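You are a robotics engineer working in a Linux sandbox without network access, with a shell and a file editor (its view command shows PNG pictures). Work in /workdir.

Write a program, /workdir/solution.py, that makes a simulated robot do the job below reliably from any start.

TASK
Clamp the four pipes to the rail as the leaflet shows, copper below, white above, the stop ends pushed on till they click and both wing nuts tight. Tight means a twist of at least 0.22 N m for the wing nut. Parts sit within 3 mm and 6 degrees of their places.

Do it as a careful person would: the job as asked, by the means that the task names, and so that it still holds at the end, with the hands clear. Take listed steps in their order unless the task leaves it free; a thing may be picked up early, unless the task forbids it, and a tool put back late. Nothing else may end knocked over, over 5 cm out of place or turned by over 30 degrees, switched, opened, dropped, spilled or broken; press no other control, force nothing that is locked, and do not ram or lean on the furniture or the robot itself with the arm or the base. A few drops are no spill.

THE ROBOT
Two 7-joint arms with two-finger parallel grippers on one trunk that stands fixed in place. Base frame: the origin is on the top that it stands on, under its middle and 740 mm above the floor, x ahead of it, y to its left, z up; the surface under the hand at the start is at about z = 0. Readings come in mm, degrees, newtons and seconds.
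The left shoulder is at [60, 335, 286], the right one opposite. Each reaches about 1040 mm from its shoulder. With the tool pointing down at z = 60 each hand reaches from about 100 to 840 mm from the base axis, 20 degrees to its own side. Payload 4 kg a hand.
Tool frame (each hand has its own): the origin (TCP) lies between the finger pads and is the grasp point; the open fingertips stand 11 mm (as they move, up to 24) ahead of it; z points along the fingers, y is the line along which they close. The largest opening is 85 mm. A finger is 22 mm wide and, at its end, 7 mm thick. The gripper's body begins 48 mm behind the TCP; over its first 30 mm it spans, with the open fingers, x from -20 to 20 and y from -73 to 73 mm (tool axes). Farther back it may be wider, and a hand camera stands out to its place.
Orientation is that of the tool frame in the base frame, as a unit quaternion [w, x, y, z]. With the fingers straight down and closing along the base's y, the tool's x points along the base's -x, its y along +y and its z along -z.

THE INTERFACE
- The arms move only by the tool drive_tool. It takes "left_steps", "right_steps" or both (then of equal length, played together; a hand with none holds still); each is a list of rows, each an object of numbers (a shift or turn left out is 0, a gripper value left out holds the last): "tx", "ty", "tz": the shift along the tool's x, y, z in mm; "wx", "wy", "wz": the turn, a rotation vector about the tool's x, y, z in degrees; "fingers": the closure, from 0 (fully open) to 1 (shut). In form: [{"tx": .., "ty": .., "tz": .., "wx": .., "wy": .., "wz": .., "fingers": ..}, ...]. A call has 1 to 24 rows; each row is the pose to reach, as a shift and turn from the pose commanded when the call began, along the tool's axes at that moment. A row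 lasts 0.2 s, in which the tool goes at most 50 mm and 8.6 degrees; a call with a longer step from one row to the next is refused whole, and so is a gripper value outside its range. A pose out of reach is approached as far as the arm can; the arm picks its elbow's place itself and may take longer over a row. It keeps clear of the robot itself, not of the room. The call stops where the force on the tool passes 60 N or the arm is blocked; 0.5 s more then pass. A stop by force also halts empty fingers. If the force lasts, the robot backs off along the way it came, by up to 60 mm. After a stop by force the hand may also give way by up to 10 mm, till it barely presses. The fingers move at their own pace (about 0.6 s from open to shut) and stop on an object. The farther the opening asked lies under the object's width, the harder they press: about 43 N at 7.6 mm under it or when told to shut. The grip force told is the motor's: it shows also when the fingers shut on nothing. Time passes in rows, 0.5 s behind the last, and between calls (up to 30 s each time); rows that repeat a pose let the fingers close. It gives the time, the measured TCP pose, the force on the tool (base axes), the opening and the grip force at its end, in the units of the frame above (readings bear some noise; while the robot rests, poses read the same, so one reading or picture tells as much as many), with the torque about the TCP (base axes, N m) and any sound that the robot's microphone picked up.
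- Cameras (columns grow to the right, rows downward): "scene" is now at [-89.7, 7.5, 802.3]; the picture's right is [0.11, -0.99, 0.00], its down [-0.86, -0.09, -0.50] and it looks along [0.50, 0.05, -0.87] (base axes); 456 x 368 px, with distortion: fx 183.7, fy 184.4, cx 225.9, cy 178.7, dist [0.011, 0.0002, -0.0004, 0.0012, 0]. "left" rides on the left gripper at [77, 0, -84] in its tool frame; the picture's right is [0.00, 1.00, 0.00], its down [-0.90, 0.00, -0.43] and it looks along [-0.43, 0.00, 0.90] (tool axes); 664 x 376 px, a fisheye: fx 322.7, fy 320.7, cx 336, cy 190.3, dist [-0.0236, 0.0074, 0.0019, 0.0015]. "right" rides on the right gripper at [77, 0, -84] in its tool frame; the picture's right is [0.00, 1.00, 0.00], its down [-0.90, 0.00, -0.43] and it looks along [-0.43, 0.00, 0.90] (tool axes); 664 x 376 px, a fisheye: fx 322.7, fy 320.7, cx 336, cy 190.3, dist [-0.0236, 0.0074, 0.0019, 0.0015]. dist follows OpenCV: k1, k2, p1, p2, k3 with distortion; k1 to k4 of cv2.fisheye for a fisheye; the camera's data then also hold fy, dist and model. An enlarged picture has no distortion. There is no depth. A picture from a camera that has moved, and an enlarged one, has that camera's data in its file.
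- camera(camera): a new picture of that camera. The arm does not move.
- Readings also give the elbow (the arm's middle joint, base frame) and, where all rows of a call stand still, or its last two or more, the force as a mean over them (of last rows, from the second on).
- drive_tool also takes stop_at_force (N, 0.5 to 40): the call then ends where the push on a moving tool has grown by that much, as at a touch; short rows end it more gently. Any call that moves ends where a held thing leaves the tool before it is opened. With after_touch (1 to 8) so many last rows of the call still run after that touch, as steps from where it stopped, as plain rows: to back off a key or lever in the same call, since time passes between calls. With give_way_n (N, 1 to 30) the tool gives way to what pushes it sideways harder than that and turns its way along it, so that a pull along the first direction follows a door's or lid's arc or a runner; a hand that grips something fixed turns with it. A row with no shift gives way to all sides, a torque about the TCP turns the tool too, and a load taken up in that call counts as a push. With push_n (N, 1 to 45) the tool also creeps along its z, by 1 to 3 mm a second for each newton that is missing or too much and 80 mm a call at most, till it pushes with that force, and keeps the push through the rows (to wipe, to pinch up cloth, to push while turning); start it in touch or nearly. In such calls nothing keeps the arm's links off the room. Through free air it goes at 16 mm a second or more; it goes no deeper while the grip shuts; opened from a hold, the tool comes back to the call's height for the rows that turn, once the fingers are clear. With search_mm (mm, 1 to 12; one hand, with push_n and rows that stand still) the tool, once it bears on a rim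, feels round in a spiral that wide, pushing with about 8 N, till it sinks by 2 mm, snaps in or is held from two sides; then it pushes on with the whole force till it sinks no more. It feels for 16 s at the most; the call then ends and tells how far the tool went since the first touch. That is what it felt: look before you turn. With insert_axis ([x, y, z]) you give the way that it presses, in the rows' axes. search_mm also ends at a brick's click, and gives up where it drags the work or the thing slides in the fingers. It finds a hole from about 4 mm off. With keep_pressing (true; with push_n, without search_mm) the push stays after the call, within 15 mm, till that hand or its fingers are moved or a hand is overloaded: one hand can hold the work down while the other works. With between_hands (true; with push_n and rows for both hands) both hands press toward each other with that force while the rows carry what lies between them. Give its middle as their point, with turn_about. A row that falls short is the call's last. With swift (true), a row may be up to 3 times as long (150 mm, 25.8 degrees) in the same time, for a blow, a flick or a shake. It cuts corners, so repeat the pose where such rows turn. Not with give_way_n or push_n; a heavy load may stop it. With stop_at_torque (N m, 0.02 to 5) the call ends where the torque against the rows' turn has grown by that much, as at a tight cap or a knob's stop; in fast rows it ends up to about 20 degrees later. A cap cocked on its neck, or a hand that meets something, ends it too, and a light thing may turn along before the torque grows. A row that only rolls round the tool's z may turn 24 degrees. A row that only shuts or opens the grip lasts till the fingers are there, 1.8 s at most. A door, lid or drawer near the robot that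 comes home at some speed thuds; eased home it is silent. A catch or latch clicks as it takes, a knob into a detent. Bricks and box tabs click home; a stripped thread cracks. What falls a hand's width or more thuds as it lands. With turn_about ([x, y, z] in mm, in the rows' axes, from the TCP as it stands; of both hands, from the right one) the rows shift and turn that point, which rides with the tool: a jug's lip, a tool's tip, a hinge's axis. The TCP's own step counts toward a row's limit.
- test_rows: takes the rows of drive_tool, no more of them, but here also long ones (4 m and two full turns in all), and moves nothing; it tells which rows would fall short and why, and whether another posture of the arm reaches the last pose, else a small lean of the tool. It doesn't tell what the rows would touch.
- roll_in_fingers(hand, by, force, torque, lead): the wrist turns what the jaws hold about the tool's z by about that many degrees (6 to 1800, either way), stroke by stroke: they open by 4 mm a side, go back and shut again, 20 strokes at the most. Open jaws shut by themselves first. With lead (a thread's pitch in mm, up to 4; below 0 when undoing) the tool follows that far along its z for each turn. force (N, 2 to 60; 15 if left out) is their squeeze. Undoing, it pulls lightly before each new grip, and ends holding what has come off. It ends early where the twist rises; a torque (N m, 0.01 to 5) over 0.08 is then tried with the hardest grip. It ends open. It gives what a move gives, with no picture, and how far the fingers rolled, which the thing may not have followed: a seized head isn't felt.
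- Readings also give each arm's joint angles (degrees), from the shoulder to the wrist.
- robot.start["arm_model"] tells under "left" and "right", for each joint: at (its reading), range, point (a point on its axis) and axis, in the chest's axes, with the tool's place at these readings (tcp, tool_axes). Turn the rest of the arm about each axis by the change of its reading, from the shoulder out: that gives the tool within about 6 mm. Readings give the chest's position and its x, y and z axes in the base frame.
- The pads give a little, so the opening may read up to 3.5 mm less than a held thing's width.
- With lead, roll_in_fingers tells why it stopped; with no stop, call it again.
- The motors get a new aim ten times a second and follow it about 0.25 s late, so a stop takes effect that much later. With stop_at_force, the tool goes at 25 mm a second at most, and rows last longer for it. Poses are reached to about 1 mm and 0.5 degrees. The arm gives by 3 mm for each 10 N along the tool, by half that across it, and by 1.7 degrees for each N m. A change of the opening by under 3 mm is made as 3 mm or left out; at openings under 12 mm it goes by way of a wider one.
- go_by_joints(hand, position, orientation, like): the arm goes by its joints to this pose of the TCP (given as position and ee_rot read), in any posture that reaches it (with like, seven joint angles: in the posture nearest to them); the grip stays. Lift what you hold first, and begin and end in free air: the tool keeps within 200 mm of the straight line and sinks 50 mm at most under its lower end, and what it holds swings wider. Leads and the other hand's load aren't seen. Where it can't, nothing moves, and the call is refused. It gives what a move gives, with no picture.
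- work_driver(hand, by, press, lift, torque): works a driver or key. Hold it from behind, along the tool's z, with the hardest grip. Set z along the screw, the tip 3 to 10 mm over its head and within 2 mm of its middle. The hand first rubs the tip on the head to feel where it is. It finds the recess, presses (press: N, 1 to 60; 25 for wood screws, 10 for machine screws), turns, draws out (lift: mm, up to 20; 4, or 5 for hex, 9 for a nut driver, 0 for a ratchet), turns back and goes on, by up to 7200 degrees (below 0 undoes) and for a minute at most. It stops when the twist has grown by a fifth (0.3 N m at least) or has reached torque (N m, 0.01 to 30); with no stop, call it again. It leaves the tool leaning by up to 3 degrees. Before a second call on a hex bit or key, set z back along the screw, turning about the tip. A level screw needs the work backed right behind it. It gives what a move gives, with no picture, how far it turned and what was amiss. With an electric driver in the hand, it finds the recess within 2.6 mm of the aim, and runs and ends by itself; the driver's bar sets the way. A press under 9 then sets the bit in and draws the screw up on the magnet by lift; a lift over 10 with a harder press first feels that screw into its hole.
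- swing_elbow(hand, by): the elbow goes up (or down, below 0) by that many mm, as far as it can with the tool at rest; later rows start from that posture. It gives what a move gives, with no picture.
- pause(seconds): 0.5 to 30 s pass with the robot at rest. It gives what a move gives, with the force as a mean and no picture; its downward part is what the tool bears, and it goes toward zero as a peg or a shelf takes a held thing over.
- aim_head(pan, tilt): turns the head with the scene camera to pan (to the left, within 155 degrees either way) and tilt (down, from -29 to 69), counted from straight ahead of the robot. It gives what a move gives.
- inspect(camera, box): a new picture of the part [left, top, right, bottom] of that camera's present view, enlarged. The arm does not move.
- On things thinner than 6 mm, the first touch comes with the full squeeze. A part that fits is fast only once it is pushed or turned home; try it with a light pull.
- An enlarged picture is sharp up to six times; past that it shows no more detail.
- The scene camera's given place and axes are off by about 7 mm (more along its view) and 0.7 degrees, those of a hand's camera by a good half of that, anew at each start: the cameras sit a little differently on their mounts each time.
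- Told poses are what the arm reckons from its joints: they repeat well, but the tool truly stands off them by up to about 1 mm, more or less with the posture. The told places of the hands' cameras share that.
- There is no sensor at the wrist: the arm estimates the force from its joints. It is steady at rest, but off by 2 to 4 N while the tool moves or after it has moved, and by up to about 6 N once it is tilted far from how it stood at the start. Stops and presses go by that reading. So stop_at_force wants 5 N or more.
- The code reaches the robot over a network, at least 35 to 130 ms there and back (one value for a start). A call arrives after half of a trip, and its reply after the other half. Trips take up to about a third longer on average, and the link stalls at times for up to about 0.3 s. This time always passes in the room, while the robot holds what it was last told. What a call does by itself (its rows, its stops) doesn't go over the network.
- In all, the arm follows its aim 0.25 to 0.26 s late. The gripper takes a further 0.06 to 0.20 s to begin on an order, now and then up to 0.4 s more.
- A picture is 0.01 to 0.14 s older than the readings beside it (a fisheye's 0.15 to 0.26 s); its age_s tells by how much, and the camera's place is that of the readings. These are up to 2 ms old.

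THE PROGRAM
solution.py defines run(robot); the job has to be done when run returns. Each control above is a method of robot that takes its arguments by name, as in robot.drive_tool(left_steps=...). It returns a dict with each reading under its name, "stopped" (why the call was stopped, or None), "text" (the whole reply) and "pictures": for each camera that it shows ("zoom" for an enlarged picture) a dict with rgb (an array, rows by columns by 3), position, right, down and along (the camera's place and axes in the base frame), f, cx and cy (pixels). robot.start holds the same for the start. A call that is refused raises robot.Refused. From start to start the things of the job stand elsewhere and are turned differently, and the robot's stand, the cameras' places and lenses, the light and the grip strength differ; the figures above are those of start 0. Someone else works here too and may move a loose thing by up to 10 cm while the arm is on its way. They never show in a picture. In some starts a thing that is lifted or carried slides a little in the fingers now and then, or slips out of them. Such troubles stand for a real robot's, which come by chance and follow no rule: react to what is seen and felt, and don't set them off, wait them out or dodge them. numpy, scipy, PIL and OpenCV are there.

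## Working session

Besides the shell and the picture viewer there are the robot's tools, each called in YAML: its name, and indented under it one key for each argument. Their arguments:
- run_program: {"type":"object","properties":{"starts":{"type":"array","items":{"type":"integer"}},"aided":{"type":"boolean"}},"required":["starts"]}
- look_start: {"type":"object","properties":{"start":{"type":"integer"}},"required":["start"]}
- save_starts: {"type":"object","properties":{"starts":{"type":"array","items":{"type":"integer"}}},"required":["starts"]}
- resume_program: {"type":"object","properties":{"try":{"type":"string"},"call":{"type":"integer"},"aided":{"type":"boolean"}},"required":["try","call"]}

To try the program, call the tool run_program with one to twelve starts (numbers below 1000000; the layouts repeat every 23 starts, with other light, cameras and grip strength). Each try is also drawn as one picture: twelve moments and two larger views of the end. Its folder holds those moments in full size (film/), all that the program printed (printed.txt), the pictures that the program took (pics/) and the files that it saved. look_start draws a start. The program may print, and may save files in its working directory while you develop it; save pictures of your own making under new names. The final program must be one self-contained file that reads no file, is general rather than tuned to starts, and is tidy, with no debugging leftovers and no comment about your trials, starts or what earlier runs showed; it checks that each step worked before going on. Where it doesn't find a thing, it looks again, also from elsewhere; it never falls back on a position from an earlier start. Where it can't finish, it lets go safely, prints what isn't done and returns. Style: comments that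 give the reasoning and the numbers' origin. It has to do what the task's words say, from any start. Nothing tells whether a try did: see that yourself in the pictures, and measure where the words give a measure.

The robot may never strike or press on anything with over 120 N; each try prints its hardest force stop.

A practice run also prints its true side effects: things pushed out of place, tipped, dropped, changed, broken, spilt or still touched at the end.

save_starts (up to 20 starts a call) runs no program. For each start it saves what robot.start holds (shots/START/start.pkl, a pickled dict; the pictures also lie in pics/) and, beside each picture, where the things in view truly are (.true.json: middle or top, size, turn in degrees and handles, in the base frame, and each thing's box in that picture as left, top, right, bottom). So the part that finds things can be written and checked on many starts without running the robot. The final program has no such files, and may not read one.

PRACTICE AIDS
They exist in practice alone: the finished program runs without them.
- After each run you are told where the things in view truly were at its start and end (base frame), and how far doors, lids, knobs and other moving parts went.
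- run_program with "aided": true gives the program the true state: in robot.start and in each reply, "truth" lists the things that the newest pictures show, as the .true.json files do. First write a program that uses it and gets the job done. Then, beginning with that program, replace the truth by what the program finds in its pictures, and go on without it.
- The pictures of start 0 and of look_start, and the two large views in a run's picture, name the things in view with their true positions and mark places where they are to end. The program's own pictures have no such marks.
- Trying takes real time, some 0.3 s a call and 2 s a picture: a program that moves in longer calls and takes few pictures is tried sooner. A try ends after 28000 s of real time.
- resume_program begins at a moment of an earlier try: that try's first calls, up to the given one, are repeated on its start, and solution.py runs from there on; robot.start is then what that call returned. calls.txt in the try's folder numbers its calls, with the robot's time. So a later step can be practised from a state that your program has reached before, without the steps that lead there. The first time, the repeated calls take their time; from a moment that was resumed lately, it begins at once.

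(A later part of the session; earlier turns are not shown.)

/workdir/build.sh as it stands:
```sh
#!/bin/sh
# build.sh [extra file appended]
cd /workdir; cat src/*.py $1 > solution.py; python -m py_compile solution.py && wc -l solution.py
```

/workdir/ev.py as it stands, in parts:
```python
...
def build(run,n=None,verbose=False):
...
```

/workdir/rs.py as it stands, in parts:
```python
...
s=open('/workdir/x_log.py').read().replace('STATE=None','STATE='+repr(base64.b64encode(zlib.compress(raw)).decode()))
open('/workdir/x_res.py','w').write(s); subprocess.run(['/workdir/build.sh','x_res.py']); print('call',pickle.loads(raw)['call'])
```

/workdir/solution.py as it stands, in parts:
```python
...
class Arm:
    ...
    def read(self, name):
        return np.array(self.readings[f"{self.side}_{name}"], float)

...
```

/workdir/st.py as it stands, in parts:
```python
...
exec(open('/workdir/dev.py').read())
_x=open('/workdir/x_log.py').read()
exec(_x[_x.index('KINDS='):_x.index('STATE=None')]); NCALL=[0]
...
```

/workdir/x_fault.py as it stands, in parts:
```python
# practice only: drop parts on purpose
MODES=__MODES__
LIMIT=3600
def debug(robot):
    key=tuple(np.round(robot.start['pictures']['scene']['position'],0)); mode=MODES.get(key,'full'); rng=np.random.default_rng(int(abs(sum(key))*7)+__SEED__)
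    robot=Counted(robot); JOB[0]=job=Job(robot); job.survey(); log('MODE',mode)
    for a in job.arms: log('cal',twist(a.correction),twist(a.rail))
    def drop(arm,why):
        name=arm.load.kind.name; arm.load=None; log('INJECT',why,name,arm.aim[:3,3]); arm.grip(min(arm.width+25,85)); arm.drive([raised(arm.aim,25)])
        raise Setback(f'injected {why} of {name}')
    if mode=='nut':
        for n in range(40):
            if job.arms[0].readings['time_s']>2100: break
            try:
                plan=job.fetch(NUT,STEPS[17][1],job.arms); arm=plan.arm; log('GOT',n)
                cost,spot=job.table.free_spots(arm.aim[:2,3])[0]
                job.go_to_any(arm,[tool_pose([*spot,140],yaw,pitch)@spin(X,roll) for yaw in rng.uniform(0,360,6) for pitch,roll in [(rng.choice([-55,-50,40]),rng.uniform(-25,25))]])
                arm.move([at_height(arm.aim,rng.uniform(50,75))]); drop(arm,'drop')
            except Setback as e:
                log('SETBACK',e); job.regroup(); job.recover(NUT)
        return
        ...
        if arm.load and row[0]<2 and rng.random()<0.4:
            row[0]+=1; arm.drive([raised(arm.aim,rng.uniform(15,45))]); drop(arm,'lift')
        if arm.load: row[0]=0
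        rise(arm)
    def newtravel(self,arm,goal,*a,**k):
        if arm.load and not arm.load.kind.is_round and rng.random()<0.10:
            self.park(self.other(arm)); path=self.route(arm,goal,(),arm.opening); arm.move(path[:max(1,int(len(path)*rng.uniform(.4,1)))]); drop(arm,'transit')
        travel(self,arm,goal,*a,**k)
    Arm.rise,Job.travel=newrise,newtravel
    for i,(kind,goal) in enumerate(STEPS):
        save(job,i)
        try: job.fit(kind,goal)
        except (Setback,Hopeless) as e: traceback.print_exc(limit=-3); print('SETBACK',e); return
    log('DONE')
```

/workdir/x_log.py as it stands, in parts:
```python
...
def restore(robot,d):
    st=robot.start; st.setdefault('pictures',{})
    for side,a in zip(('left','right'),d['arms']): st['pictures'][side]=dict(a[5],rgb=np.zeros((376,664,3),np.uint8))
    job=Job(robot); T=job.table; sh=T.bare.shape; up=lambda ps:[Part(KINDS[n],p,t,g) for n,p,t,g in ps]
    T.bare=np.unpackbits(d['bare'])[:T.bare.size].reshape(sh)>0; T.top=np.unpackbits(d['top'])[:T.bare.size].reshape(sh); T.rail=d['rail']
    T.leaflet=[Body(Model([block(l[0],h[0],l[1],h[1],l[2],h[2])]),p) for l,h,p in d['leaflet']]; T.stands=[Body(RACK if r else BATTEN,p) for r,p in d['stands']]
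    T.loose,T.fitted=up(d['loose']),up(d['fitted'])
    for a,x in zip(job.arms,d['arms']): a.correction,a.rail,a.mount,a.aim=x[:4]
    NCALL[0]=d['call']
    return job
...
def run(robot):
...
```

```bash
cd /workdir && cat > fault.py <<'E'
# fault.py seed nut:6 full:3 ... : build the drop test (other starts run plain)
import sys,pickle,numpy as np,subprocess
m={tuple(float(x) for x in np.round(pickle.load(open(f'/workdir/shots/{i.split(":")[1]}/start.pkl','rb'))['pictures']['scene']['position'],0)):i.split(':')[0] for i in sys.argv[2:]}
subprocess.run(['/workdir/build.sh','x_log.py'])
open('/workdir/solution.py','a').write(open('/workdir/x_fault.py').read().replace('__MODES__',repr(m)).replace('__SEED__',sys.argv[1]))
E
sed -i "s/MODES.get(key,'full')/MODES.get(key,'plain')/; s/    Arm.rise,Job.travel=newrise,newtravel/    if mode=='full': Arm.rise,Job.travel=newrise,newtravel/; s/>2100: break/>1500: break/" x_fault.py && python fault.py 1 nut:6 nut:15 && python -m py_compile solution.py
```

```text
2317 solution.py
```

run_program:
  starts: [27,30,31,40,44,6,15]

```text
start 27: the program ran to its end; ended at 1434 s after 844 calls; force stops 0; side effects: none; picture: runs/041_start27/film.png
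truly, at the start (base frame, mm): green clamp half middle [251.0, 354.0, 10.0], turned -68.0 degrees; black middle clamp middle [243.0, -5.0, 22.0], turned 122.0 degrees; green clamp half middle [102.0, 87.0, 10.0], turned 154.0 degrees; clamp cover plate middle [301.0, 143.0, 16.0], turned 107.0 degrees; green clamp half middle [480.0, 72.0, 10.0], turned -43.0 degrees; black middle clamp middle [129.0, -19.0, 22.0], turned -58.0 degrees; green clamp half middle [86.0, 173.0, 10.0], turned 121.0 degrees; clamp cover plate middle [281.0, 208.0, 16.0], turned 107.0 degrees; copper pipe length middle [687.0, -178.0, 25.0], turned 110.0 degrees; copper pipe length middle [707.0, -235.0, 25.0], turned 110.0 degrees; white pipe length middle [727.0, -291.0, 25.0], turned 110.0 degrees; white pipe length middle [747.0, -348.0, 25.0], turned 110.0 degrees; wing nut middle [551.0, -158.0, 9.0], turned 89.0 degrees; wing nut middle [490.0, 172.0, 9.0], turned -107.0 degrees; pipe stop end middle [585.0, 62.0, 14.0], turned 43.0 degrees; pipe stop end middle [347.0, -194.0, 14.0], turned 116.0 degrees
truly, at the end (base frame, mm): green clamp half middle [357.0, -18.0, 32.0], turned -45.0 degrees; black middle clamp middle [477.0, -138.0, 64.0], turned 135.0 degrees; green clamp half middle [477.0, -137.0, 96.0], turned 134.0 degrees; clamp cover plate middle [478.0, -137.0, 108.0], turned -45.0 degrees; green clamp half middle [477.0, -137.0, 32.0], turned -45.0 degrees; black middle clamp middle [357.0, -17.0, 64.0], turned -45.0 degrees; green clamp half middle [357.0, -17.0, 96.0], turned -45.0 degrees; clamp cover plate middle [357.0, -17.0, 108.0], turned -45.0 degrees; copper pipe length middle [435.0, -60.0, 42.0], turned 45.0 degrees; copper pipe length middle [399.0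, -95.0, 42.0], turned 45.0 degrees; white pipe length middle [435.0, -60.0, 86.0], turned 45.0 degrees; white pipe length middle [400.0, -95.0, 86.0], turned 45.0 degrees; wing nut middle [477.0, -138.0, 121.0], turned -171.0 degrees; wing nut middle [357.0, -18.0, 121.0], turned 88.0 degrees; pipe stop end middle [306.0, -2.0, 42.0], turned -135.0 degrees; pipe stop end middle [341.0, 33.0, 42.0], turned -135.0 degrees

[686 1137s]   stroke 0.0 97.4 4.9 3.89 18 [-0.9 -2.9  1.9] [-0.21 -0.16  0.05]
[692 1148s]   stroke 0.0 97.7 4.6 3.27 18 [ 0.5 -3.1  2.8] [0.05 0.21 0.04]
[698 1159s]   stroke 0.0 97.7 3.8 2.64 18 [-0.3 -2.9  2.5] [-0.09  0.23  0.13]
[704 1170s]   stroke 0.0 98.1 3.4 2.02 18 [-0.6 -3.   2.9] [-0.03 -0.03 -0.01]
[710 1180s]   stroke 0.0 98.5 2.1 1.39 18 [ 0.5 -1.8  0.6] [-0.25  0.12  0.03]
[716 1193s]   stroke 0.0 40.7 1.8 0.77 18 [ 1.4 -0.9  2.6] [-0.14  0.03  0.13]
[722 1205s]   stroke 0.0 29.1 1.6 0.18 18 [-0.5 -2.1  4.4] [-0.12 -0.14  0.12]
[728 1217s]   stroke 64.24 82.0 1.2 -0.21 17 [ 0.1 -0.3  1.7] [0.04 0.06 0.12]
[729 1218s]      60.24 [-0.14  0.29  1.  ] 0.08
SAVED 17 call 731 cpu 145 wall 1613
[736 1231s] examine wing nut 0.93 [  1.01   0.57  -0.86   7.99 -20.08  24.33]
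[736 1231s] pick right wing nut 6.62 [477.36 176.21  23.88] [-197.45  -45.  ] 52 False
[743 1248s]   short -0.06 [-1.3  2.   2.3]
[746 1252s] set down 2.46 [475.   140.     8.31] [-240.     42.87]
[750 1264s] in hand wing nut 0.92 [ 0.06 -0.   -1.59  0.    2.2  -0.  ] 42
[752 1269s]   short 0.15 [-1.5  0.   4. ]
[757 1276s] examine wing nut 0.95 [-0.29 -0.09  0.   -0.    0.   -0.75]
[757 1276s] pick right wing nut 2.33 [475.2  140.23  27.19] [-149.66    0.  ] 38 True
[761 1283s]   short -0.49 [1.1 1.6 2.3]
[767 1290s] in hand wing nut 0.91 [-0.14 -0.15 -0.66 -0.   -0.63  0.  ] 18
[772 1298s]   touch [0. 0.] -0.93 144.0 [-0.3  1.6  5.3]
[775 1305s]   pull 143.0 143.0 [-1.1  1.9 -6.9] [-0.14 -0.06  0.07]
[782 1316s]   stroke 0.0 102.9 5.8 5.88 18 [-1.9 -6.4  2. ] [-0.28 -0.03 -0.09]
[788 1327s]   stroke 0.0 103.0 5.4 5.25 18 [-0.8 -6.1  1.4] [-0.07  0.22  0.  ]
[794 1338s]   stroke 0.0 103.0 4.7 4.62 18 [-1.8 -7.2  1.6] [-0.09  0.12 -0.07]
[800 1349s]   stroke 0.0 103.0 4.3 4.0 18 [-0.5 -6.6  3. ] [-0.15  0.25  0.04]
[806 1360s]   stroke 0.0 103.2 3.0 3.38 18 [-0.9 -6.3  2. ] [-0.33  0.12 -0.04]
[812 1372s]   stroke 0.0 103.0 2.3 2.75 18 [-1.2 -6.3  2.6] [-0.22  0.11  0.04]
[818 1383s]   stroke 0.0 102.7 2.5 2.12 18 [-1.9 -6.7  1.5] [-0.16 -0.04  0.01]
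[824 1394s]   stroke 0.0 102.8 2.1 1.5 18 [-1.1 -4.1  2.5] [-0.36  0.22 -0.01]
[830 1407s]   stroke 0.0 47.2 1.2 0.88 18 [-0.5 -2.8  3.3] [-0.04 -0.23  0.01]
[835 1419s]   stroke 0.0 31.7 0.7 0.32 18 [-0.7 -2.2  1.2] [-0.31 -0.14  0.29]
[840 1429s]   stroke 124.04 138.5 0.7 0.15 17 [-0.4  2.4  1.9] [-0.1  -0.25 -0.12]
[841 1430s]      120.04 [ 0.06 -0.25  0.55] -0.01
[842 1431s]      116.04 [ 0.2  -0.19  0.66] -0.01
[844 1434s] DONE

start 30: the program ran to its end; ended at 1605 s after 988 calls; force stops 0; side effects: none; picture: runs/041_start30/film.png
truly, at the start (base frame, mm): green clamp half middle [310.0, -248.0, 10.0], turned -161.0 degrees; black middle clamp middle [240.0, -35.0, 22.0], turned 80.0 degrees; green clamp half middle [121.0, -2.0, 10.0], turned 157.0 degrees; clamp cover plate middle [262.0, 182.0, 16.0], turned 166.0 degrees; green clamp half middle [329.0, 96.0, 10.0], turned -68.0 degrees; black middle clamp middle [-26.0, 102.0, 22.0], turned -34.0 degrees; green clamp half middle [93.0, 83.0, 10.0], turned 126.0 degrees; clamp cover plate middle [196.0, 199.0, 16.0], turned 166.0 degrees; copper pipe length middle [629.0, -273.0, 25.0], turned 137.0 degrees; copper pipe length middle [672.0, -314.0, 25.0], turned 137.0 degrees; white pipe length middle [716.0, -355.0, 25.0], turned 137.0 degrees; white pipe length middle [759.0, -397.0, 25.0], turned 137.0 degrees; wing nut middle [463.0, -69.0, 9.0], turned -63.0 degrees; wing nut middle [180.0, -124.0, 9.0], turned -86.0 degrees; pipe stop end middle [485.0, -322.0, 14.0], turned -37.0 degrees; pipe stop end middle [568.0, -219.0, 14.0], turned -84.0 degrees
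truly, at the end (base frame, mm): green clamp half middle [357.0, -88.0, 32.0], turned -45.0 degrees; black middle clamp middle [477.0, -208.0, 64.0], turned -45.0 degrees; green clamp half middle [121.0, -2.0, 10.0], turned 157.0 degrees; clamp cover plate middle [262.0, 182.0, 16.0], turned 166.0 degrees; green clamp half middle [478.0, -209.0, 32.0], turned -45.0 degrees; black middle clamp middle [358.0, -88.0, 64.0], turned -45.0 degrees; green clamp half middle [93.0, 83.0, 10.0], turned 126.0 degrees; clamp cover plate middle [196.0, 199.0, 16.0], turned 166.0 degrees; copper pipe length middle [434.0, -130.0, 42.0], turned 45.0 degrees; copper pipe length middle [400.0, -166.0, 42.0], turned 45.0 degrees; white pipe length middle [434.0, -129.0, 86.0], turned 45.0 degrees; white pipe length middle [400.0, -166.0, 86.0], turned 45.0 degrees; wing nut middle [463.0, -69.0, 9.0], turned -63.0 degrees; wing nut middle [180.0, -124.0, 9.0], turned -86.0 degrees; pipe stop end middle [341.0, -36.0, 86.0], turned 45.0 degrees; pipe stop end middle [341.0, -37.0, 42.0], turned -135.0 degrees
s]   push -164.12 2.47 1.77 [-2.38  0.21  0.01  0.17 -0.19  0.11] [ 1.55  0.14 -0.12  0.11 -0.04  0.1 ] None None
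[957 1568s]   push -164.33 6.86 5.16 [-3.15  0.36  0.01 -0.04 -0.11  0.11] [ 2.59  0.35 -0.36  0.1   0.21  0.1 ] None None
[958 1569s]   push -163.9 10.61 8.76 [-3.15  0.08  0.31 -0.09 -0.21  0.21] [ 2.9  -0.07 -1.22 -0.01  0.26  0.11] None None
[959 1570s]   push -163.83 14.85 12.3 [-3.86  0.08  0.41 -0.02 -0.36  0.21] [ 2.93 -0.14 -1.52  0.22  0.54 -0.06] None None
[960 1571s]   push -164.05 20.29 18.1 [-3.22  0.15  0.31 -0.   -0.62  0.26] [ 4.01  0.14 -0.97  0.24  0.28  0.09] None None
[961 1572s]   push -164.12 26.3 23.46 [-3.93  0.22  0.51 -0.13 -0.32  0.11] [ 4.06 -0.28 -1.58  0.12  0.58  0.05] None None
[962 1573s]   push -164.05 29.69 27.07 [-3.79  0.3   0.51  0.14 -0.55  0.26] [ 4.23 -0.28 -1.4   0.23  0.53  0.09] None None
[963 1574s]   push -163.98 37.11 33.37 [-3.86  0.44  0.51  0.25 -0.6   0.11] [ 4.29 -0.78 -1.51  0.12  0.58  0.05] None None
[964 1575s]   push -164.05 40.44 37.54 [-4.    0.44  0.41  0.1  -0.66  0.  ] [ 4.4  -0.71 -1.23  0.07  0.48  0.06] None None
[965 1576s]   push -164.12 41.36 39.93 [-4.    0.44  0.41 -0.2  -0.79  0.  ] [ 4.5  -0.78 -1.04 -0.04  0.52 -0.04] None None
[966 1577s]   push -163.91 40.72 42.47 [-4.57  0.57  0.31  0.06 -0.77 -0.04] [ 3.77 -0.71 -0.63  0.29  0.39  0.04] None None
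[967 1578s]   push -163.77 40.08 43.8 [-4.85  0.43  0.41 -0.09 -0.83 -0.25] [ 2.77 -0.85 -0.59  0.18  0.43  0.09] None None
[968 1579s]   push -163.56 40.22 42.74 [-4.5   0.5   0.31  0.08 -1.02 -0.51] [ 2.09 -0.85 -0.4   0.49  0.55  0.18] None None
   !! 969 drive_tool None stopped in row 2 (left hand): the arm was blocked; the commanded pose is now the measured one
[969 1581s]   push -163.34 -0.14 -0.71 [-4.28  0.5   0.41 -0.07 -1.08 -0.4 ] [ 1.61 -0.35 -0.23  0.23  0.28 -0.17] None stopped in row 2 (left hand): the arm was blocked; the commanded pose is now the measured one
Setback: the stop end didn't click.
[975 1588s] SETBACK the stop end didn't click
[988 1605s] review stop end 0.63 0.97 [-0.35 -0.1  -0.   -0.    0.    0.18]
[988 1605s] review white pipe 0.62 0.89 [-0.69 -0.25 -0.    0.   -0.    0.1 ]
Traceback (most recent call last):
  File "solution.py", line 2353, in debug
    try: job.fit(kind,goal)
         ~~~~~~~^^^^^^^^^^^
  File "solution.py", line 2207, in fit
    raise Hopeless(f"the {kind.name} couldn't be fitted")
<run_path>.Hopeless: the stop end couldn't be fitted
SETBACK the stop end couldn't be fitted

start 31: the program ran to its end; ended at 3617 s after 1382 calls; force stops 0; side effects: none; picture: runs/041_start31/film.png
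truly, at the start (base frame, mm): green clamp half middle [187.0, 349.0, 10.0], turned -64.0 degrees; black middle clamp middle [374.0, -298.0, 22.0], turned 157.0 degrees; green clamp half middle [181.0, -82.0, 10.0], turned 147.0 degrees; clamp cover plate middle [307.0, 149.0, 16.0], turned 112.0 degrees; green clamp half middle [117.0, 204.0, 10.0], turned -47.0 degrees; black middle clamp middle [320.0, 15.0, 22.0], turned -83.0 degrees; green clamp half middle [161.0, 9.0, 10.0], turned 121.0 degrees; clamp cover plate middle [282.0, 212.0, 16.0], turned 112.0 degrees; copper pipe length middle [685.0, -233.0, 25.0], turned 110.0 degrees; copper pipe length middle [706.0, -289.0, 25.0], turned 110.0 degrees; white pipe length middle [727.0, -346.0, 25.0], turned 110.0 degrees; white pipe length middle [748.0, -402.0, 25.0], turned 110.0 degrees; wing nut middle [541.0, -23.0, 9.0], turned 84.0 degrees; wing nut middle [500.0, -117.0, 9.0], turned -65.0 degrees; pipe stop end middle [566.0, -174.0, 14.0], turned -49.0 degrees; pipe stop end middle [513.0, -252.0, 14.0], turned -143.0 degrees
truly, at the end (base frame, mm): green clamp half middle [478.0, -209.0, 32.0], turned -45.0 degrees; black middle clamp middle [357.0, -88.0, 64.0], turned 135.0 degrees; green clamp half middle [477.0, -209.0, 96.0], turned 135.0 degrees; clamp cover plate middle [477.0, -209.0, 108.0], turned 135.0 degrees; green clamp half middle [357.0, -89.0, 32.0], turned 135.0 degrees; black middle clamp middle [477.0, -209.0, 64.0], turned -45.0 degrees; green clamp half middle [358.0, -88.0, 96.0], turned 135.0 degrees; clamp cover plate middle [358.0, -88.0, 108.0], turned -45.0 degrees; copper pipe length middle [435.0, -130.0, 42.0], turned 45.0 degrees; copper pipe length middle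 [399.0, -166.0, 42.0], turned 45.0 degrees; white pipe length middle [435.0, -131.0, 86.0], turned 45.0 degrees; white pipe length middle [399.0, -166.0, 86.0], turned 45.0 degrees; wing nut middle [477.0, -209.0, 121.0], turned -118.0 degrees; wing nut middle [500.0, -117.0, 9.0], turned -65.0 degrees; pipe stop end middle [306.0, -73.0, 86.0], turned -135.0 degrees; pipe stop end middle [341.0, -37.0, 42.0], turned -135.0 degrees
((0.83), (0.75)), ((0.83), (0.72))]
[1230 3053s] stray wing nut [((0.89), (0.74)), ((0.89), (0.69)), ((0.88), (0.74)), ((0.88), (0.74)), ((0.88), (0.74))]
[1240 3091s] stray wing nut [((0.87), (0.73)), ((0.85), (0.73)), ((0.85), (0.69)), ((0.81), (0.73)), ((0.81), (0.73))]
[1250 3125s] stray wing nut [((0.9), (0.71)), ((0.89), (0.73)), ((0.89), (0.73)), ((0.89), (0.71)), ((0.89), (0.71))]
[1261 3163s] stray wing nut [((0.9), (0.71)), ((0.89), (0.75)), ((0.89), (0.75)), ((0.89), (0.75)), ((0.89), (0.75))]
[1271 3200s] stray wing nut [((0.89), (0.73)), ((0.89), (0.69)), ((0.88), (0.73)), ((0.88), (0.69)), ((0.88), (0.69))]
[1281 3236s] stray wing nut [((0.89), (0.68)), ((0.88), (0.71)), ((0.87), (0.71)), ((0.86), (0.71)), ((0.86), (0.71))]
[1291 3272s] stray wing nut [((0.85), (0.75)), ((0.84), (0.7)), ((0.84), (0.7)), ((0.84), (0.7)), ((0.83), (0.76))]
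[1301 3309s] stray wing nut [((0.88), (0.75)), ((0.87), (0.75)), ((0.87), (0.75)), ((0.87), (0.75)), ((0.87), (0.75))]
[1311 3346s] stray wing nut [((0.89), (0.71)), ((0.89), (0.71)), ((0.89), (0.71)), ((0.89), (0.67)), ((0.89), (0.67))]
[1321 3384s] stray wing nut [((0.88), (0.72)), ((0.88), (0.69)), ((0.88), (0.69)), ((0.83), (0.72)), ((0.82), (0.72))]
[1331 3422s] stray wing nut [((0.9), (0.7)), ((0.89), (0.7)), ((0.89), (0.7)), ((0.89), (0.65)), ((0.8), (0.7))]
[1341 3462s] stray wing nut [((0.89), (0.71)), ((0.89), (0.71)), ((0.89), (0.71)), ((0.89), (0.71)), ((0.89), (0.71))]
[1351 3501s] stray wing nut [((0.89), (0.7)), ((0.88), (0.73)), ((0.88), (0.73)), ((0.88), (0.7)), ((0.88), (0.69))]
Setback: no wing nut could be got ready.
[1351 3501s] SETBACK no wing nut could be got ready
[1361 3524s] review wing nut 0.22 0.97 [ 0.16  0.15 -2.33 -0.   -0.    3.69]
[1370 3553s] stray wing nut [((0.85), (0.73)), ((0.84), (0.73)), ((0.84), (0.73)), ((0.84), (0.73)), ((0.83), (0.73))]
[1380 3590s] stray wing nut [((0.85), (0.76)), ((0.85), (0.71)), ((0.83), (0.76)), ((0.83), (0.76)), ((0.83), (0.76))]
Traceback (most recent call last):
  File "solution.py", line 1084, in drive
    reply = self.call("drive_tool", **{f"{self.side}_steps": rows}, **options)
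  File "solution.py", line 1045, in call
    reply = getattr(self.robot, control)(**arguments)
  File "solution.py", line 2273, in f
    if out.get('time_s',0)>s.start['time_s']+LIMIT: raise Hopeless('TEST TIME LIMIT')
                                                    ^^^^^^^^^^^^^^^^^^^^^^^^^^^^^^^^^
<run_path>.Hopeless: TEST TIME LIMIT
SETBACK TEST TIME LIMIT

start 40: the program ran to its end; ended at 1497 s after 878 calls; force stops 0; side effects: none; picture: runs/041_start40/film.png
truly, at the start (base frame, mm): green clamp half middle [315.0, 52.0, 10.0], turned 148.0 degrees; black middle clamp middle [197.0, -88.0, 22.0], turned -179.0 degrees; green clamp half middle [151.0, -13.0, 10.0], turned 121.0 degrees; clamp cover plate middle [304.0, 223.0, 16.0], turned 140.0 degrees; green clamp half middle [477.0, 6.0, 10.0], turned -151.0 degrees; black middle clamp middle [384.0, 113.0, 22.0], turned -144.0 degrees; green clamp half middle [114.0, 146.0, 10.0], turned 111.0 degrees; clamp cover plate middle [252.0, 267.0, 16.0], turned 140.0 degrees; copper pipe length middle [597.0, -317.0, 25.0], turned 146.0 degrees; copper pipe length middle [646.0, -351.0, 25.0], turned 146.0 degrees; white pipe length middle [696.0, -384.0, 25.0], turned 146.0 degrees; white pipe length middle [746.0, -417.0, 25.0], turned 146.0 degrees; wing nut middle [618.0, -65.0, 9.0], turned -62.0 degrees; wing nut middle [279.0, -181.0, 9.0], turned -24.0 degrees; pipe stop end middle [678.0, -90.0, 14.0], turned 70.0 degrees; pipe stop end middle [590.0, -199.0, 14.0], turned 170.0 degrees
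truly, at the end (base frame, mm): green clamp half middle [357.0, -88.0, 32.0], turned 135.0 degrees; black middle clamp middle [478.0, -209.0, 64.0], turned 135.0 degrees; green clamp half middle [478.0, -209.0, 96.0], turned 135.0 degrees; clamp cover plate middle [477.0, -209.0, 108.0], turned 135.0 degrees; green clamp half middle [478.0, -209.0, 32.0], turned -45.0 degrees; black middle clamp middle [358.0, -89.0, 64.0], turned -45.0 degrees; green clamp half middle [357.0, -89.0, 96.0], turned -45.0 degrees; clamp cover plate middle [358.0, -89.0, 108.0], turned 135.0 degrees; copper pipe length middle [435.0, -130.0, 42.0], turned 45.0 degrees; copper pipe length middle [400.0, -166.0, 42.0], turned 45.0 degrees; white pipe length middle [435.0, -131.0, 86.0], turned 45.0 degrees; white pipe length middle [400.0, -166.0, 86.0], turned 45.0 degrees; wing nut middle [477.0, -209.0, 121.0], turned 51.0 degrees; wing nut middle [357.0, -88.0, 121.0], turned 143.0 degrees; pipe stop end middle [342.0, -37.0, 86.0], turned -135.0 degrees; pipe stop end middle [306.0, -73.0, 42.0], turned -135.0 degrees
.14 -0.19 -0.03]
[733 1227s]   stroke 0.0 97.5 2.5 2.56 18 [-4.7 -2.  -0.4] [-0.1  -0.24  0.02]
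[739 1238s]   stroke 0.0 97.7 2.1 1.93 18 [-3.3 -3.8  0.4] [-0.16  0.09  0.09]
[745 1251s]   stroke 0.0 42.8 1.2 1.31 18 [-2.7 -0.4  0.9] [ 0.04  0.05 -0.06]
[750 1262s]   stroke 0.0 30.1 0.9 0.77 18 [-2.8  1.4  1.8] [-0.24  0.01 -0.08]
[756 1274s]   stroke 0.0 23.7 0.2 0.17 18 [-6.2 -1.8  2.8] [ 0.25 -0.51  0.13]
[761 1285s]   stroke 124.41 139.9 0.2 -0.02 17 [-1.8 -1.5  1.4] [ 0.37 -0.44 -0.16]
[762 1286s]      120.41 [ 0.13 -0.32  0.47] -0.02
[763 1287s]      116.41 [ 0.36 -0.54  0.34] -0.02
[764 1288s]      112.41 [ 0.16 -0.47  0.46] -0.02
[765 1289s]      108.41 [ 0.01 -0.23  0.54] -0.02
SAVED 17 call 767 cpu 154 wall 1685
[773 1305s] examine wing nut 0.97 [-1.72  0.01  0.18 -0.01 -2.15  1.13]
[773 1305s] pick left wing nut 7.43 [ 276.93 -186.9    25.03] [65.9 15. ] 52 False
[778 1314s]   short -0.11 [-2.9 -1.1 -1.1]
[781 1319s] set down 3.57 [510.   35.    8.3] [ 60. -60.]
[784 1325s] in hand wing nut 0.95 [-1.34  0.28  0.09 -0.   -1.38  0.  ] 42
[786 1330s]   short -0.29 [-4.1  0.5 -0.3]
[791 1338s] examine wing nut 0.99 [  0.2    2.     0.    -0.     0.   179.51]
[791 1338s] pick left wing nut 2.13 [511.13  36.66  27.18] [-208.98    0.  ] 38 True
[795 1344s]   short 0.12 [-1.6  0.5 -1.9]
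[801 1352s] in hand wing nut 0.94 [-0.12  0.21 -0.1   0.   -0.48 -0.  ] 18
[806 1361s]   touch [0. 0.] -0.36 144.5 [-0.6  0.   2.7]
[809 1368s]   pull 143.4 143.4 [-4.2  4.8 -9.7] [ 0.28 -0.41  0.1 ]
[815 1379s]   stroke 0.0 86.8 5.2 5.83 18 [-8.   2.5 -1.5] [-0.03 -0.52  0.06]
[821 1390s]   stroke 0.0 90.5 5.2 5.21 18 [-8.1  4.6  0.4] [ 0.22 -0.41  0.13]
[827 1401s]   stroke 0.0 90.7 4.4 4.59 18 [-6.5  4.5 -1.3] [ 0.07 -0.46  0.15]
[833 1412s]   stroke 0.0 90.7 3.9 3.97 18 [-8.3  3.7 -1.3] [ 0.2  -0.41  0.08]
[839 1423s]   stroke 0.0 91.2 2.6 3.34 18 [-9.4  2.1 -1.7] [ 0.19 -0.6   0.24]
[845 1435s]   stroke 0.0 91.0 2.5 2.72 18 [-9.5  3.6 -1.6] [ 0.24 -0.79  0.16]
[851 1446s]   stroke 0.0 91.2 2.0 2.09 18 [-5.7  4.7 -1.6] [ 0.28 -0.07  0.08]
[857 1457s]   stroke 0.0 91.1 1.2 1.47 18 [-8.4  5.2 -0.3] [-0.08 -0.65  0.21]
[863 1470s]   stroke 0.0 37.3 0.4 0.84 18 [-5.4  1.9 -0.8] [-0.05 -0.54  0.09]
[869 1483s]   stroke 0.0 33.0 0.5 0.24 18 [-5.9  2.7  2.6] [-0.12 -0.42  0.04]
[874 1493s]   stroke 115.02 130.6 -0.6 0.03 17 [-1.2 -0.1  0. ] [-0.15 -0.39  0.22]
[875 1494s]      111.02 [-0.08 -0.03  0.68] 0.12
[876 1495s]      107.02 [ 0.13 -0.03  0.8 ] 0.12
[878 1497s] DONE

start 44: the program ran to its end; ended at 1561 s after 919 calls; force stops 0; side effects: none; picture: runs/041_start44/film.png
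truly, at the start (base frame, mm): green clamp half middle [587.0, -90.0, 10.0], turned -143.0 degrees; black middle clamp middle [442.0, 116.0, 22.0], turned 35.0 degrees; green clamp half middle [134.0, 70.0, 10.0], turned 122.0 degrees; clamp cover plate middle [264.0, 167.0, 16.0], turned 106.0 degrees; green clamp half middle [223.0, 315.0, 10.0], turned -47.0 degrees; black middle clamp middle [214.0, 43.0, 22.0], turned 139.0 degrees; green clamp half middle [71.0, 171.0, 10.0], turned 134.0 degrees; clamp cover plate middle [245.0, 233.0, 16.0], turned 106.0 degrees; copper pipe length middle [619.0, -226.0, 25.0], turned 135.0 degrees; copper pipe length middle [661.0, -268.0, 25.0], turned 135.0 degrees; white pipe length middle [704.0, -311.0, 25.0], turned 135.0 degrees; white pipe length middle [746.0, -354.0, 25.0], turned 135.0 degrees; wing nut middle [406.0, 44.0, 9.0], turned -19.0 degrees; wing nut middle [301.0, 10.0, 9.0], turned -95.0 degrees; pipe stop end middle [539.0, 0.0, 14.0], turned -70.0 degrees; pipe stop end middle [364.0, 82.0, 14.0], turned 136.0 degrees
truly, at the end (base frame, mm): green clamp half middle [477.0, -138.0, 32.0], turned -45.0 degrees; black middle clamp middle [477.0, -139.0, 64.0], turned 135.0 degrees; green clamp half middle [477.0, -138.0, 96.0], turned 135.0 degrees; clamp cover plate middle [477.0, -138.0, 108.0], turned -45.0 degrees; green clamp half middle [357.0, -18.0, 32.0], turned -45.0 degrees; black middle clamp middle [357.0, -18.0, 64.0], turned 135.0 degrees; green clamp half middle [357.0, -18.0, 96.0], turned -45.0 degrees; clamp cover plate middle [357.0, -17.0, 108.0], turned 135.0 degrees; copper pipe length middle [435.0, -60.0, 42.0], turned 45.0 degrees; copper pipe length middle [399.0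, -96.0, 42.0], turned 45.0 degrees; white pipe length middle [435.0, -60.0, 86.0], turned 45.0 degrees; white pipe length middle [399.0, -95.0, 86.0], turned 45.0 degrees; wing nut middle [357.0, -18.0, 121.0], turned -64.0 degrees; wing nut middle [477.0, -138.0, 121.0], turned -140.0 degrees; pipe stop end middle [341.0, 33.0, 42.0], turned 45.0 degrees; pipe stop end middle [342.0, 33.0, 86.0], turned 45.0 degrees
 mm instead of 42
[771 1300s] review wing nut 0.23 0.95 [ 0.32  0.09 -1.74 -0.   -0.    3.84]
[781 1315s] stray wing nut [((0.81), (0.76)), ((0.81), (0.76)), ((0.81), (0.76)), ((0.81), (0.76)), ((0.81), (0.76))]
[781 1315s] clear wing nut [-90.57 135.9    9.59]
[781 1315s] pick left wing nut 2.35 [ 385.45 -238.16   25.26] [0.35 0.  ] 41 False
[788 1343s]   short -0.56 [-0.1  1.4 -1.5]
Setback: the left hand closed to 18 mm instead of 15.
[791 1347s] SETBACK the left hand closed to 18 mm instead of 15
[801 1357s] review wing nut 0.2 0.93 [ 0.54  0.45 -0.15  0.    0.   -8.06]
[805 1365s] examine wing nut 0.94 [ 0.51  0.15  0.01  0.53 -1.75 -0.62]
[805 1365s] pick left wing nut 9.12 [ 384.35 -232.6    22.9 ] [-90.01   0.  ] 52 False
[811 1377s]   short -0.13 [-2.   1.  -2.5]
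[814 1380s] set down 4.33 [ 300.   -210.      8.31] [-180.  -60.]
[817 1387s] in hand wing nut 0.92 [-0.1   0.27  0.73 -0.   -0.84 -0.  ] 41
Setback: the wing nut slipped out of the left hand.
[819 1392s] SETBACK the wing nut slipped out of the left hand
[829 1402s] review wing nut 0.2 0.97 [ 0.42 -0.34  0.9  -0.   -0.    0.5 ]
[832 1405s] examine wing nut 0.97 [-0.39  0.59  0.   -0.    0.    0.87]
[832 1405s] pick left wing nut 2.13 [ 225.02 -211.13   27.18] [-151.08    0.  ] 38 True
[836 1413s]   short -0.19 [-0.7  0.2 -2.3]
[843 1423s] in hand wing nut 0.93 [-1.13  0.07 -0.29 -0.   -0.42  0.  ] 18
[848 1432s]   touch [0. 0.] 0.16 144.2 [-1.4  0.9  2.2]
[851 1439s]   pull 142.9 142.9 [-1.6  0.9 -6.5] [-0.12 -0.26 -0.33]
[857 1448s]   stroke 0.0 75.2 5.3 5.72 17 [-2.4  0.9 -1.7] [ 0.   -0.12 -0.13]
[862 1458s]   stroke 0.0 81.8 4.4 5.17 17 [-1.5  1.1 -1.5] [-0.01  0.01  0.02]
[868 1469s]   stroke 0.0 97.4 3.9 4.55 16 [-0.9  0.9 -1.3] [0.31 0.02 0.01]
[874 1480s]   stroke 0.0 98.0 3.0 3.92 16 [-1.5  1.  -1.1] [0.1  0.14 0.1 ]
[880 1491s]   stroke 0.0 97.6 2.8 3.3 17 [-1.7  2.3 -1.2] [-0.06 -0.02 -0.04]
[886 1501s]   stroke 0.0 97.7 2.0 2.67 16 [-2.2  0.  -2.7] [-0.06 -0.2  -0.37]
[892 1511s]   stroke 0.0 98.5 1.7 2.05 16 [ 1.3  0.9 -1.3] [-0.08  0.08  0.03]
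[898 1521s]   stroke 0.0 98.2 1.0 1.42 16 [ 1.1 -0.2 -2.6] [ 0.31 -0.13 -0.1 ]
[904 1534s]   stroke 0.0 38.9 -0.1 0.8 16 [-0.9  1.  -3.5] [-0.09 -0.11 -0.14]
[910 1546s]   stroke 0.0 27.2 -0.1 0.21 16 [ 2.8  0.3 -1.2] [ 0.02  0.01 -0.14]
[915 1556s]   stroke 117.42 133.6 -0.8 -0.0 17 [ 0.1  1.3 -2.5] [-0.03  0.09 -0.16]
[916 1557s]      113.42 [-0.04 -0.05  0.35] -0.06
[917 1558s]      109.42 [-0.13 -0.1   0.49] -0.06
[919 1560s] DONE

start 6: the program crashed; ended at 1882 s after 1157 calls; force stops 0; side effects: ps nut0 on the floor; ps nut1 on the floor; picture: runs/041_start6/film.png
truly, at the start (base frame, mm): green clamp half middle [30.0, 174.0, 10.0], turned -47.0 degrees; black middle clamp middle [263.0, 28.0, 22.0], turned -143.0 degrees; green clamp half middle [131.0, -40.0, 10.0], turned 151.0 degrees; clamp cover plate middle [292.0, 123.0, 16.0], turned 105.0 degrees; green clamp half middle [420.0, 61.0, 10.0], turned -47.0 degrees; black middle clamp middle [342.0, -245.0, 22.0], turned -113.0 degrees; green clamp half middle [135.0, 80.0, 10.0], turned 135.0 degrees; clamp cover plate middle [274.0, 189.0, 16.0], turned 105.0 degrees; copper pipe length middle [577.0, -300.0, 25.0], turned 135.0 degrees; copper pipe length middle [620.0, -343.0, 25.0], turned 135.0 degrees; white pipe length middle [662.0, -385.0, 25.0], turned 135.0 degrees; white pipe length middle [704.0, -428.0, 25.0], turned 135.0 degrees; wing nut middle [426.0, 153.0, 9.0], turned -45.0 degrees; wing nut middle [325.0, 51.0, 9.0], turned 102.0 degrees; pipe stop end middle [388.0, -320.0, 14.0], turned 57.0 degrees; pipe stop end middle [314.0, -46.0, 14.0], turned 114.0 degrees
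truly, at the end (base frame, mm): green clamp half middle [30.0, 174.0, 10.0], turned -47.0 degrees; black middle clamp middle [263.0, 28.0, 22.0], turned -143.0 degrees; green clamp half middle [131.0, -40.0, 10.0], turned 151.0 degrees; clamp cover plate middle [292.0, 123.0, 16.0], turned 105.0 degrees; green clamp half middle [420.0, 61.0, 10.0], turned -47.0 degrees; black middle clamp middle [342.0, -245.0, 22.0], turned -113.0 degrees; green clamp half middle [135.0, 80.0, 10.0], turned 135.0 degrees; clamp cover plate middle [274.0, 189.0, 16.0], turned 105.0 degrees; copper pipe length middle [577.0, -300.0, 25.0], turned 135.0 degrees; copper pipe length middle [620.0, -343.0, 25.0], turned 135.0 degrees; white pipe length middle [662.0, -385.0, 25.0], turned 135.0 degrees; white pipe length middle [704.0, -428.0, 25.0], turned 135.0 degrees; wing nut middle [1618.0, -488.0, -731.0], turned 145.0 degrees; pipe stop end middle [388.0, -320.0, 14.0], turned 57.0 degrees; pipe stop end middle [314.0, -46.0, 14.0], turned 114.0 degrees; pipe stop end middle [595.0, -79.0, 14.0], turned 109.0 degrees
0.25   -1.33    0.     -0.     -0.03 -180.  ]
[403 633s] pick left wing nut 0.27 [509.11  -1.03  27.18] [-210.    0.] 38 True
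[407 640s]   short 0.02 [-0.2 -0.3  0.8]
[410 644s] GOT 8
[413 649s] INJECT drop wing nut [509.82   0.02  65.75]
[415 651s] SETBACK injected drop of wing nut
[434 680s] stray wing nut [((0.45), (0.21)), ((0.44), (0.26)), ((0.43), (0.25)), ((0.43), (0.23)), ((0.42), (0.26))]
[518 826s] stray wing nut []
[521 828s] examine wing nut 0.79 [-1.06  3.04 -2.38 54.98 -1.67  3.2 ]
[521 828s] pick right wing nut 12.28 [532.42  78.11  24.19] [-205.61  -45.  ] 52 False
[527 842s]   short -0.08 [-2.9  0.7  2.3]
[530 846s] set down 5.51 [510.     0.     8.82] [-240.   45.]
[533 852s] in hand wing nut 0.98 [-0.69 -0.59 -2.72 -0.   -0.99  0.  ] 42
[535 857s]   short -0.22 [-0.9 -2.7 -0.2]
[541 868s] examine wing nut 0.95 [  3.78   0.    -2.05   0.    -0.18 -18.14]
[541 868s] pick right wing nut 8.28 [504.76   1.54  22.95] [-60.19   0.  ] 52 False
[546 877s]   short -0.38 [-0.7 -0.3  0.3]
[549 880s] set down 2.91 [510.    0.    8.3] [-60. -60.]
   !! 551 drive_tool thud stopped in row 4 (right hand): the held thing left the tool; the commanded pose is now the measured one
[551 882s] SETBACK the wing nut slipped out of the right hand
   !! 552 drive_tool thud, thud None
   !! 553 drive_tool thud, thud, thud None
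[569 907s] stray wing nut []
[654 1036s] stray wing nut []
[664 1053s] stray wing nut []
[755 1214s] stray wing nut []
[765 1232s] stray wing nut []
[852 1372s] stray wing nut []
[862 1389s] stray wing nut []
[953 1542s] stray wing nut []
[963 1559s] stray wing nut []
[1048 1696s] stray wing nut []
[1058 1714s] stray wing nut []
[1147 1864s] stray wing nut []
[1157 1882s] stray wing nut []
Traceback (most recent call last):
  File "solution.py", line 2297, in run
    if "debug" in globals(): return debug(robot)
                                    ~~~~~^^^^^^^
  File "solution.py", line 2333, in debug
    plan=job.fetch(NUT,STEPS[17][1],job.arms); arm=plan.arm; log('GOT',n)
  File "solution.py", line 1786, in fetch
    self.recover(kind)
    ~~~~~~~~~~~~^^^^^^
  File "solution.py", line 1727, in recover
    raise Hopeless(f"no {kind.name} is in sight and within reach")
<run_path>.Hopeless: no wing nut is in sight and within reach

start 15: the program ran to its end; ended at 1742 s after 1152 calls; force stops 0; side effects: ps nut1 on the floor; picture: runs/041_start15/film.png
truly, at the start (base frame, mm): green clamp half middle [351.0, -195.0, 10.0], turned 143.0 degrees; black middle clamp middle [286.0, 317.0, 22.0], turned -11.0 degrees; green clamp half middle [132.0, 113.0, 10.0], turned 124.0 degrees; clamp cover plate middle [222.0, 217.0, 16.0], turned 130.0 degrees; green clamp half middle [293.0, 83.0, 10.0], turned -148.0 degrees; black middle clamp middle [184.0, 5.0, 22.0], turned 157.0 degrees; green clamp half middle [74.0, 180.0, 10.0], turned 149.0 degrees; clamp cover plate middle [178.0, 269.0, 16.0], turned 130.0 degrees; copper pipe length middle [636.0, -188.0, 25.0], turned 123.0 degrees; copper pipe length middle [669.0, -238.0,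 25.0], turned 123.0 degrees; white pipe length middle [702.0, -289.0, 25.0], turned 123.0 degrees; white pipe length middle [735.0, -339.0, 25.0], turned 123.0 degrees; wing nut middle [496.0, 49.0, 9.0], turned -80.0 degrees; wing nut middle [533.0, -11.0, 9.0], turned -128.0 degrees; pipe stop end middle [610.0, -6.0, 14.0], turned 10.0 degrees; pipe stop end middle [437.0, 108.0, 14.0], turned 66.0 degrees
truly, at the end (base frame, mm): green clamp half middle [351.0, -195.0, 10.0], turned 143.0 degrees; black middle clamp middle [286.0, 317.0, 22.0], turned -11.0 degrees; green clamp half middle [132.0, 113.0, 10.0], turned 124.0 degrees; clamp cover plate middle [222.0, 217.0, 16.0], turned 130.0 degrees; green clamp half middle [293.0, 83.0, 10.0], turned -148.0 degrees; black middle clamp middle [184.0, 5.0, 22.0], turned 157.0 degrees; green clamp half middle [74.0, 180.0, 10.0], turned 149.0 degrees; clamp cover plate middle [178.0, 269.0, 16.0], turned 130.0 degrees; copper pipe length middle [636.0, -188.0, 25.0], turned 123.0 degrees; copper pipe length middle [669.0, -238.0, 25.0], turned 123.0 degrees; white pipe length middle [702.0, -289.0, 25.0], turned 123.0 degrees; white pipe length middle [735.0, -339.0, 25.0], turned 123.0 degrees; wing nut middle [395.0, 227.0, 11.0], turned 113.0 degrees; pipe stop end middle [610.0, -6.0, 14.0], turned 10.0 degrees; pipe stop end middle [437.0, 108.0, 14.0], turned 66.0 degrees; pipe stop end middle [362.0, 118.0, 14.0], turned -31.0 degrees
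    0.06]
[659 995s] pick left wing nut 0.27 [545.88  73.05  27.18] [-209.94    0.  ] 38 True
[663 1002s]   short -0.08 [-1.   1.4 -1.2]
[666 1006s] GOT 16
[669 1010s] INJECT drop wing nut [545.17  69.9   64.91]
[671 1012s] SETBACK injected drop of wing nut
[682 1027s] examine wing nut 0.94 [ 0.16  0.02 -0.8   0.14 -0.63 -2.91]
[682 1027s] pick left wing nut 8.32 [524.53  80.57  22.89] [-69.85   0.  ] 52 False
[688 1037s]   short -0.22 [ 1.   0.3 -0.7]
[691 1040s] set down 2.9 [545.    70.     8.35] [ 60. -60.]
[695 1048s] in hand wing nut 0.96 [ 0.55  0.08  0.42 -0.    0.44 -0.  ] 41
[697 1054s] SETBACK the wing nut slipped out of the left hand
   !! 698 drive_tool thud, thud None
   !! 699 drive_tool thud None
[714 1073s] stray wing nut []
[795 1184s] stray wing nut []
[799 1193s] examine wing nut 0.93 [ 2.14  0.04  0.06 -0.    2.53 -1.77]
[799 1193s] pick right wing nut 9.98 [ 231.69 -176.8    24.19] [-240.9   45. ] 52 False
[804 1201s]   short -0.18 [-0.6  1.1  0.8]
[807 1204s] set down 4.65 [405.  210.    8.3] [-180.  -60.]
[811 1212s] in hand wing nut 0.89 [-1.99 -0.55  0.05  0.    3.91 -0.  ] 42
[813 1217s]   short 1.1 [ 1.1 -1.8  1.3]
[818 1223s] examine wing nut 0.94 [  1.56   5.7   -0.     0.    -0.   178.63]
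[818 1223s] pick right wing nut 0.28 [399.3  211.56  27.18] [-91.37   0.  ] 38 True
[822 1230s]   short 0.12 [-0.9 -0.7  1.6]
[825 1233s] GOT 18
[828 1239s] INJECT drop wing nut [405.4  209.98  51.8 ]
[830 1242s] SETBACK injected drop of wing nut
[846 1260s] stray wing nut [((0.75), (0.52)), ((0.75), (0.5)), ((0.74), (0.52)), ((0.55), (0.53)), ((0.54), (0.47))]
[926 1386s] stray wing nut []
[936 1402s] stray wing nut [((0.81), (0.43)), ((0.81), (0.43)), ((0.81), (0.43)), ((0.81), (0.39)), ((0.58), (0.45))]
[1018 1535s] stray wing nut []
[1018 1535s] pick right wing nut 0.95 [423.84 194.25  23.03] [-121.79    0.  ] 52 False
[1023 1545s]   short -0.26 [-0.7 -0.6  1.5]
[1026 1548s] set down 2.12 [405.  210.    8.3] [-120.     -2.08]
[1029 1550s] in hand wing nut 0.91 [-0.37 -0.5   0.23  0.    3.82 -0.  ] 42
[1031 1555s]   short 0.32 [-0.4 -2.4  2. ]
[1036 1561s] examine wing nut 0.96 [  -0.12    0.43    0.     -0.      0.   -179.37]
[1036 1561s] pick right wing nut 0.27 [405.11 210.43  27.18] [-209.37    0.  ] 38 True
[1041 1572s]   short -0.48 [ 0.  -0.2  2.4]
[1044 1576s] GOT 19
[1048 1583s] INJECT drop wing nut [405.08 209.99  57.24]
[1050 1585s] SETBACK injected drop of wing nut
[1068 1610s] stray wing nut []
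[1152 1742s] stray wing nut []
```

```bash
cd /workdir && ls runs | tail -7; for s in 27 30 31 40 44; do echo == $s; grep -n "SETBACK\|!!" runs/041_start$s/printed.txt | cut -c1-170 | head -30; done
```

```text
041_start15
041_start27
041_start30
041_start31
041_start40
041_start44
041_start6
== 27
33:[146 258s] SETBACK the right hand met something on its way to the black clamp
69:   !! 249 drive_tool snap None
96:   !! 317 drive_tool snap None
155:   !! 478 drive_tool snap None
183:   !! 544 drive_tool snap None
== 30
17:[120 236s] SETBACK the left hand closed to 0 mm instead of 30
75:   !! 271 drive_tool snap None
102:   !! 338 drive_tool snap None
158:   !! 484 drive_tool snap None
183:   !! 550 drive_tool snap None
187:[553 1026s] SETBACK the left hand can't rise
204:   !! 598 drive_tool None stopped in row 2 (right hand): the arm was blocked; the commanded pose is now the measured one
207:[604 1101s] SETBACK the stop end didn't click
223:   !! 644 drive_tool None stopped in row 2 (right hand): the arm was blocked; the commanded pose is now the measured one
226:[650 1161s] SETBACK the stop end didn't click
243:   !! 691 drive_tool None stopped in row 2 (left hand): the arm was blocked; the commanded pose is now the measured one
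246:[697 1223s] SETBACK the stop end didn't click
263:   !! 738 drive_tool None stopped in row 2 (left hand): the arm was blocked; the commanded pose is now the measured one
266:[744 1285s] SETBACK the stop end didn't click
283:   !! 785 drive_tool None stopped in row 2 (left hand): the arm was blocked; the commanded pose is now the measured one
286:[791 1346s] SETBACK the stop end didn't click
302:   !! 831 drive_tool None stopped in row 2 (right hand): the arm was blocked; the commanded pose is now the measured one
305:[837 1407s] SETBACK the stop end didn't click
321:   !! 877 drive_tool None stopped in row 2 (right hand): the arm was blocked; the commanded pose is now the measured one
324:[883 1467s] SETBACK the stop end didn't click
340:   !! 923 drive_tool None stopped in row 2 (right hand): the arm was blocked; the commanded pose is now the measured one
343:[929 1527s] SETBACK the stop end didn't click
359:   !! 969 drive_tool None stopped in row 2 (left hand): the arm was blocked; the commanded pose is now the measured one
362:[975 1588s] SETBACK the stop end didn't click
372:SETBACK the stop end couldn't be fitted
== 31
9:[101 178s] SETBACK the right hand closed to 0 mm instead of 30
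70:   !! 263 drive_tool snap None
98:   !! 339 drive_tool snap None
154:   !! 486 drive_tool snap None
189:   !! 573 drive_tool snap None
263:[836 1613s] SETBACK no wing nut could be got ready
284:[1010 2267s] SETBACK no wing nut could be got ready
303:[1181 2892s] SETBACK no wing nut could be got ready
322:[1351 3501s] SETBACK no wing nut could be got ready
335:SETBACK TEST TIME LIMIT
== 40
56:   !! 224 drive_tool snap None
84:   !! 292 drive_tool snap None
92:   !! 315 drive_tool None stopped in row 4 (right hand): the held thing left the tool; the commanded pose is now the measured one
94:[315 528s] SETBACK the black clamp slipped out of the right hand
159:   !! 497 drive_tool snap None
184:   !! 562 drive_tool snap None
== 44
33:[148 290s] SETBACK the right hand met something on its way to the wing nut
59:   !! 224 drive_tool None stopped in row 4 (right hand): the held thing left the tool; the commanded pose is now the measured one
61:[224 426s] SETBACK the copper pipe slipped out of the right hand
90:   !! 306 drive_tool snap None
115:   !! 368 drive_tool snap None
166:   !! 497 drive_tool snap None
191:   !! 563 drive_tool snap None
252:   !! 760 drive_tool None stopped in row 1 (right hand): the held thing left the tool; the commanded pose is now the measured one
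254:[761 1289s] SETBACK the right hand closed to 17 mm instead of 42
261:[791 1347s] SETBACK the left hand closed to 18 mm instead of 15
269:[819 1392s] SETBACK the wing nut slipped out of the left hand
```

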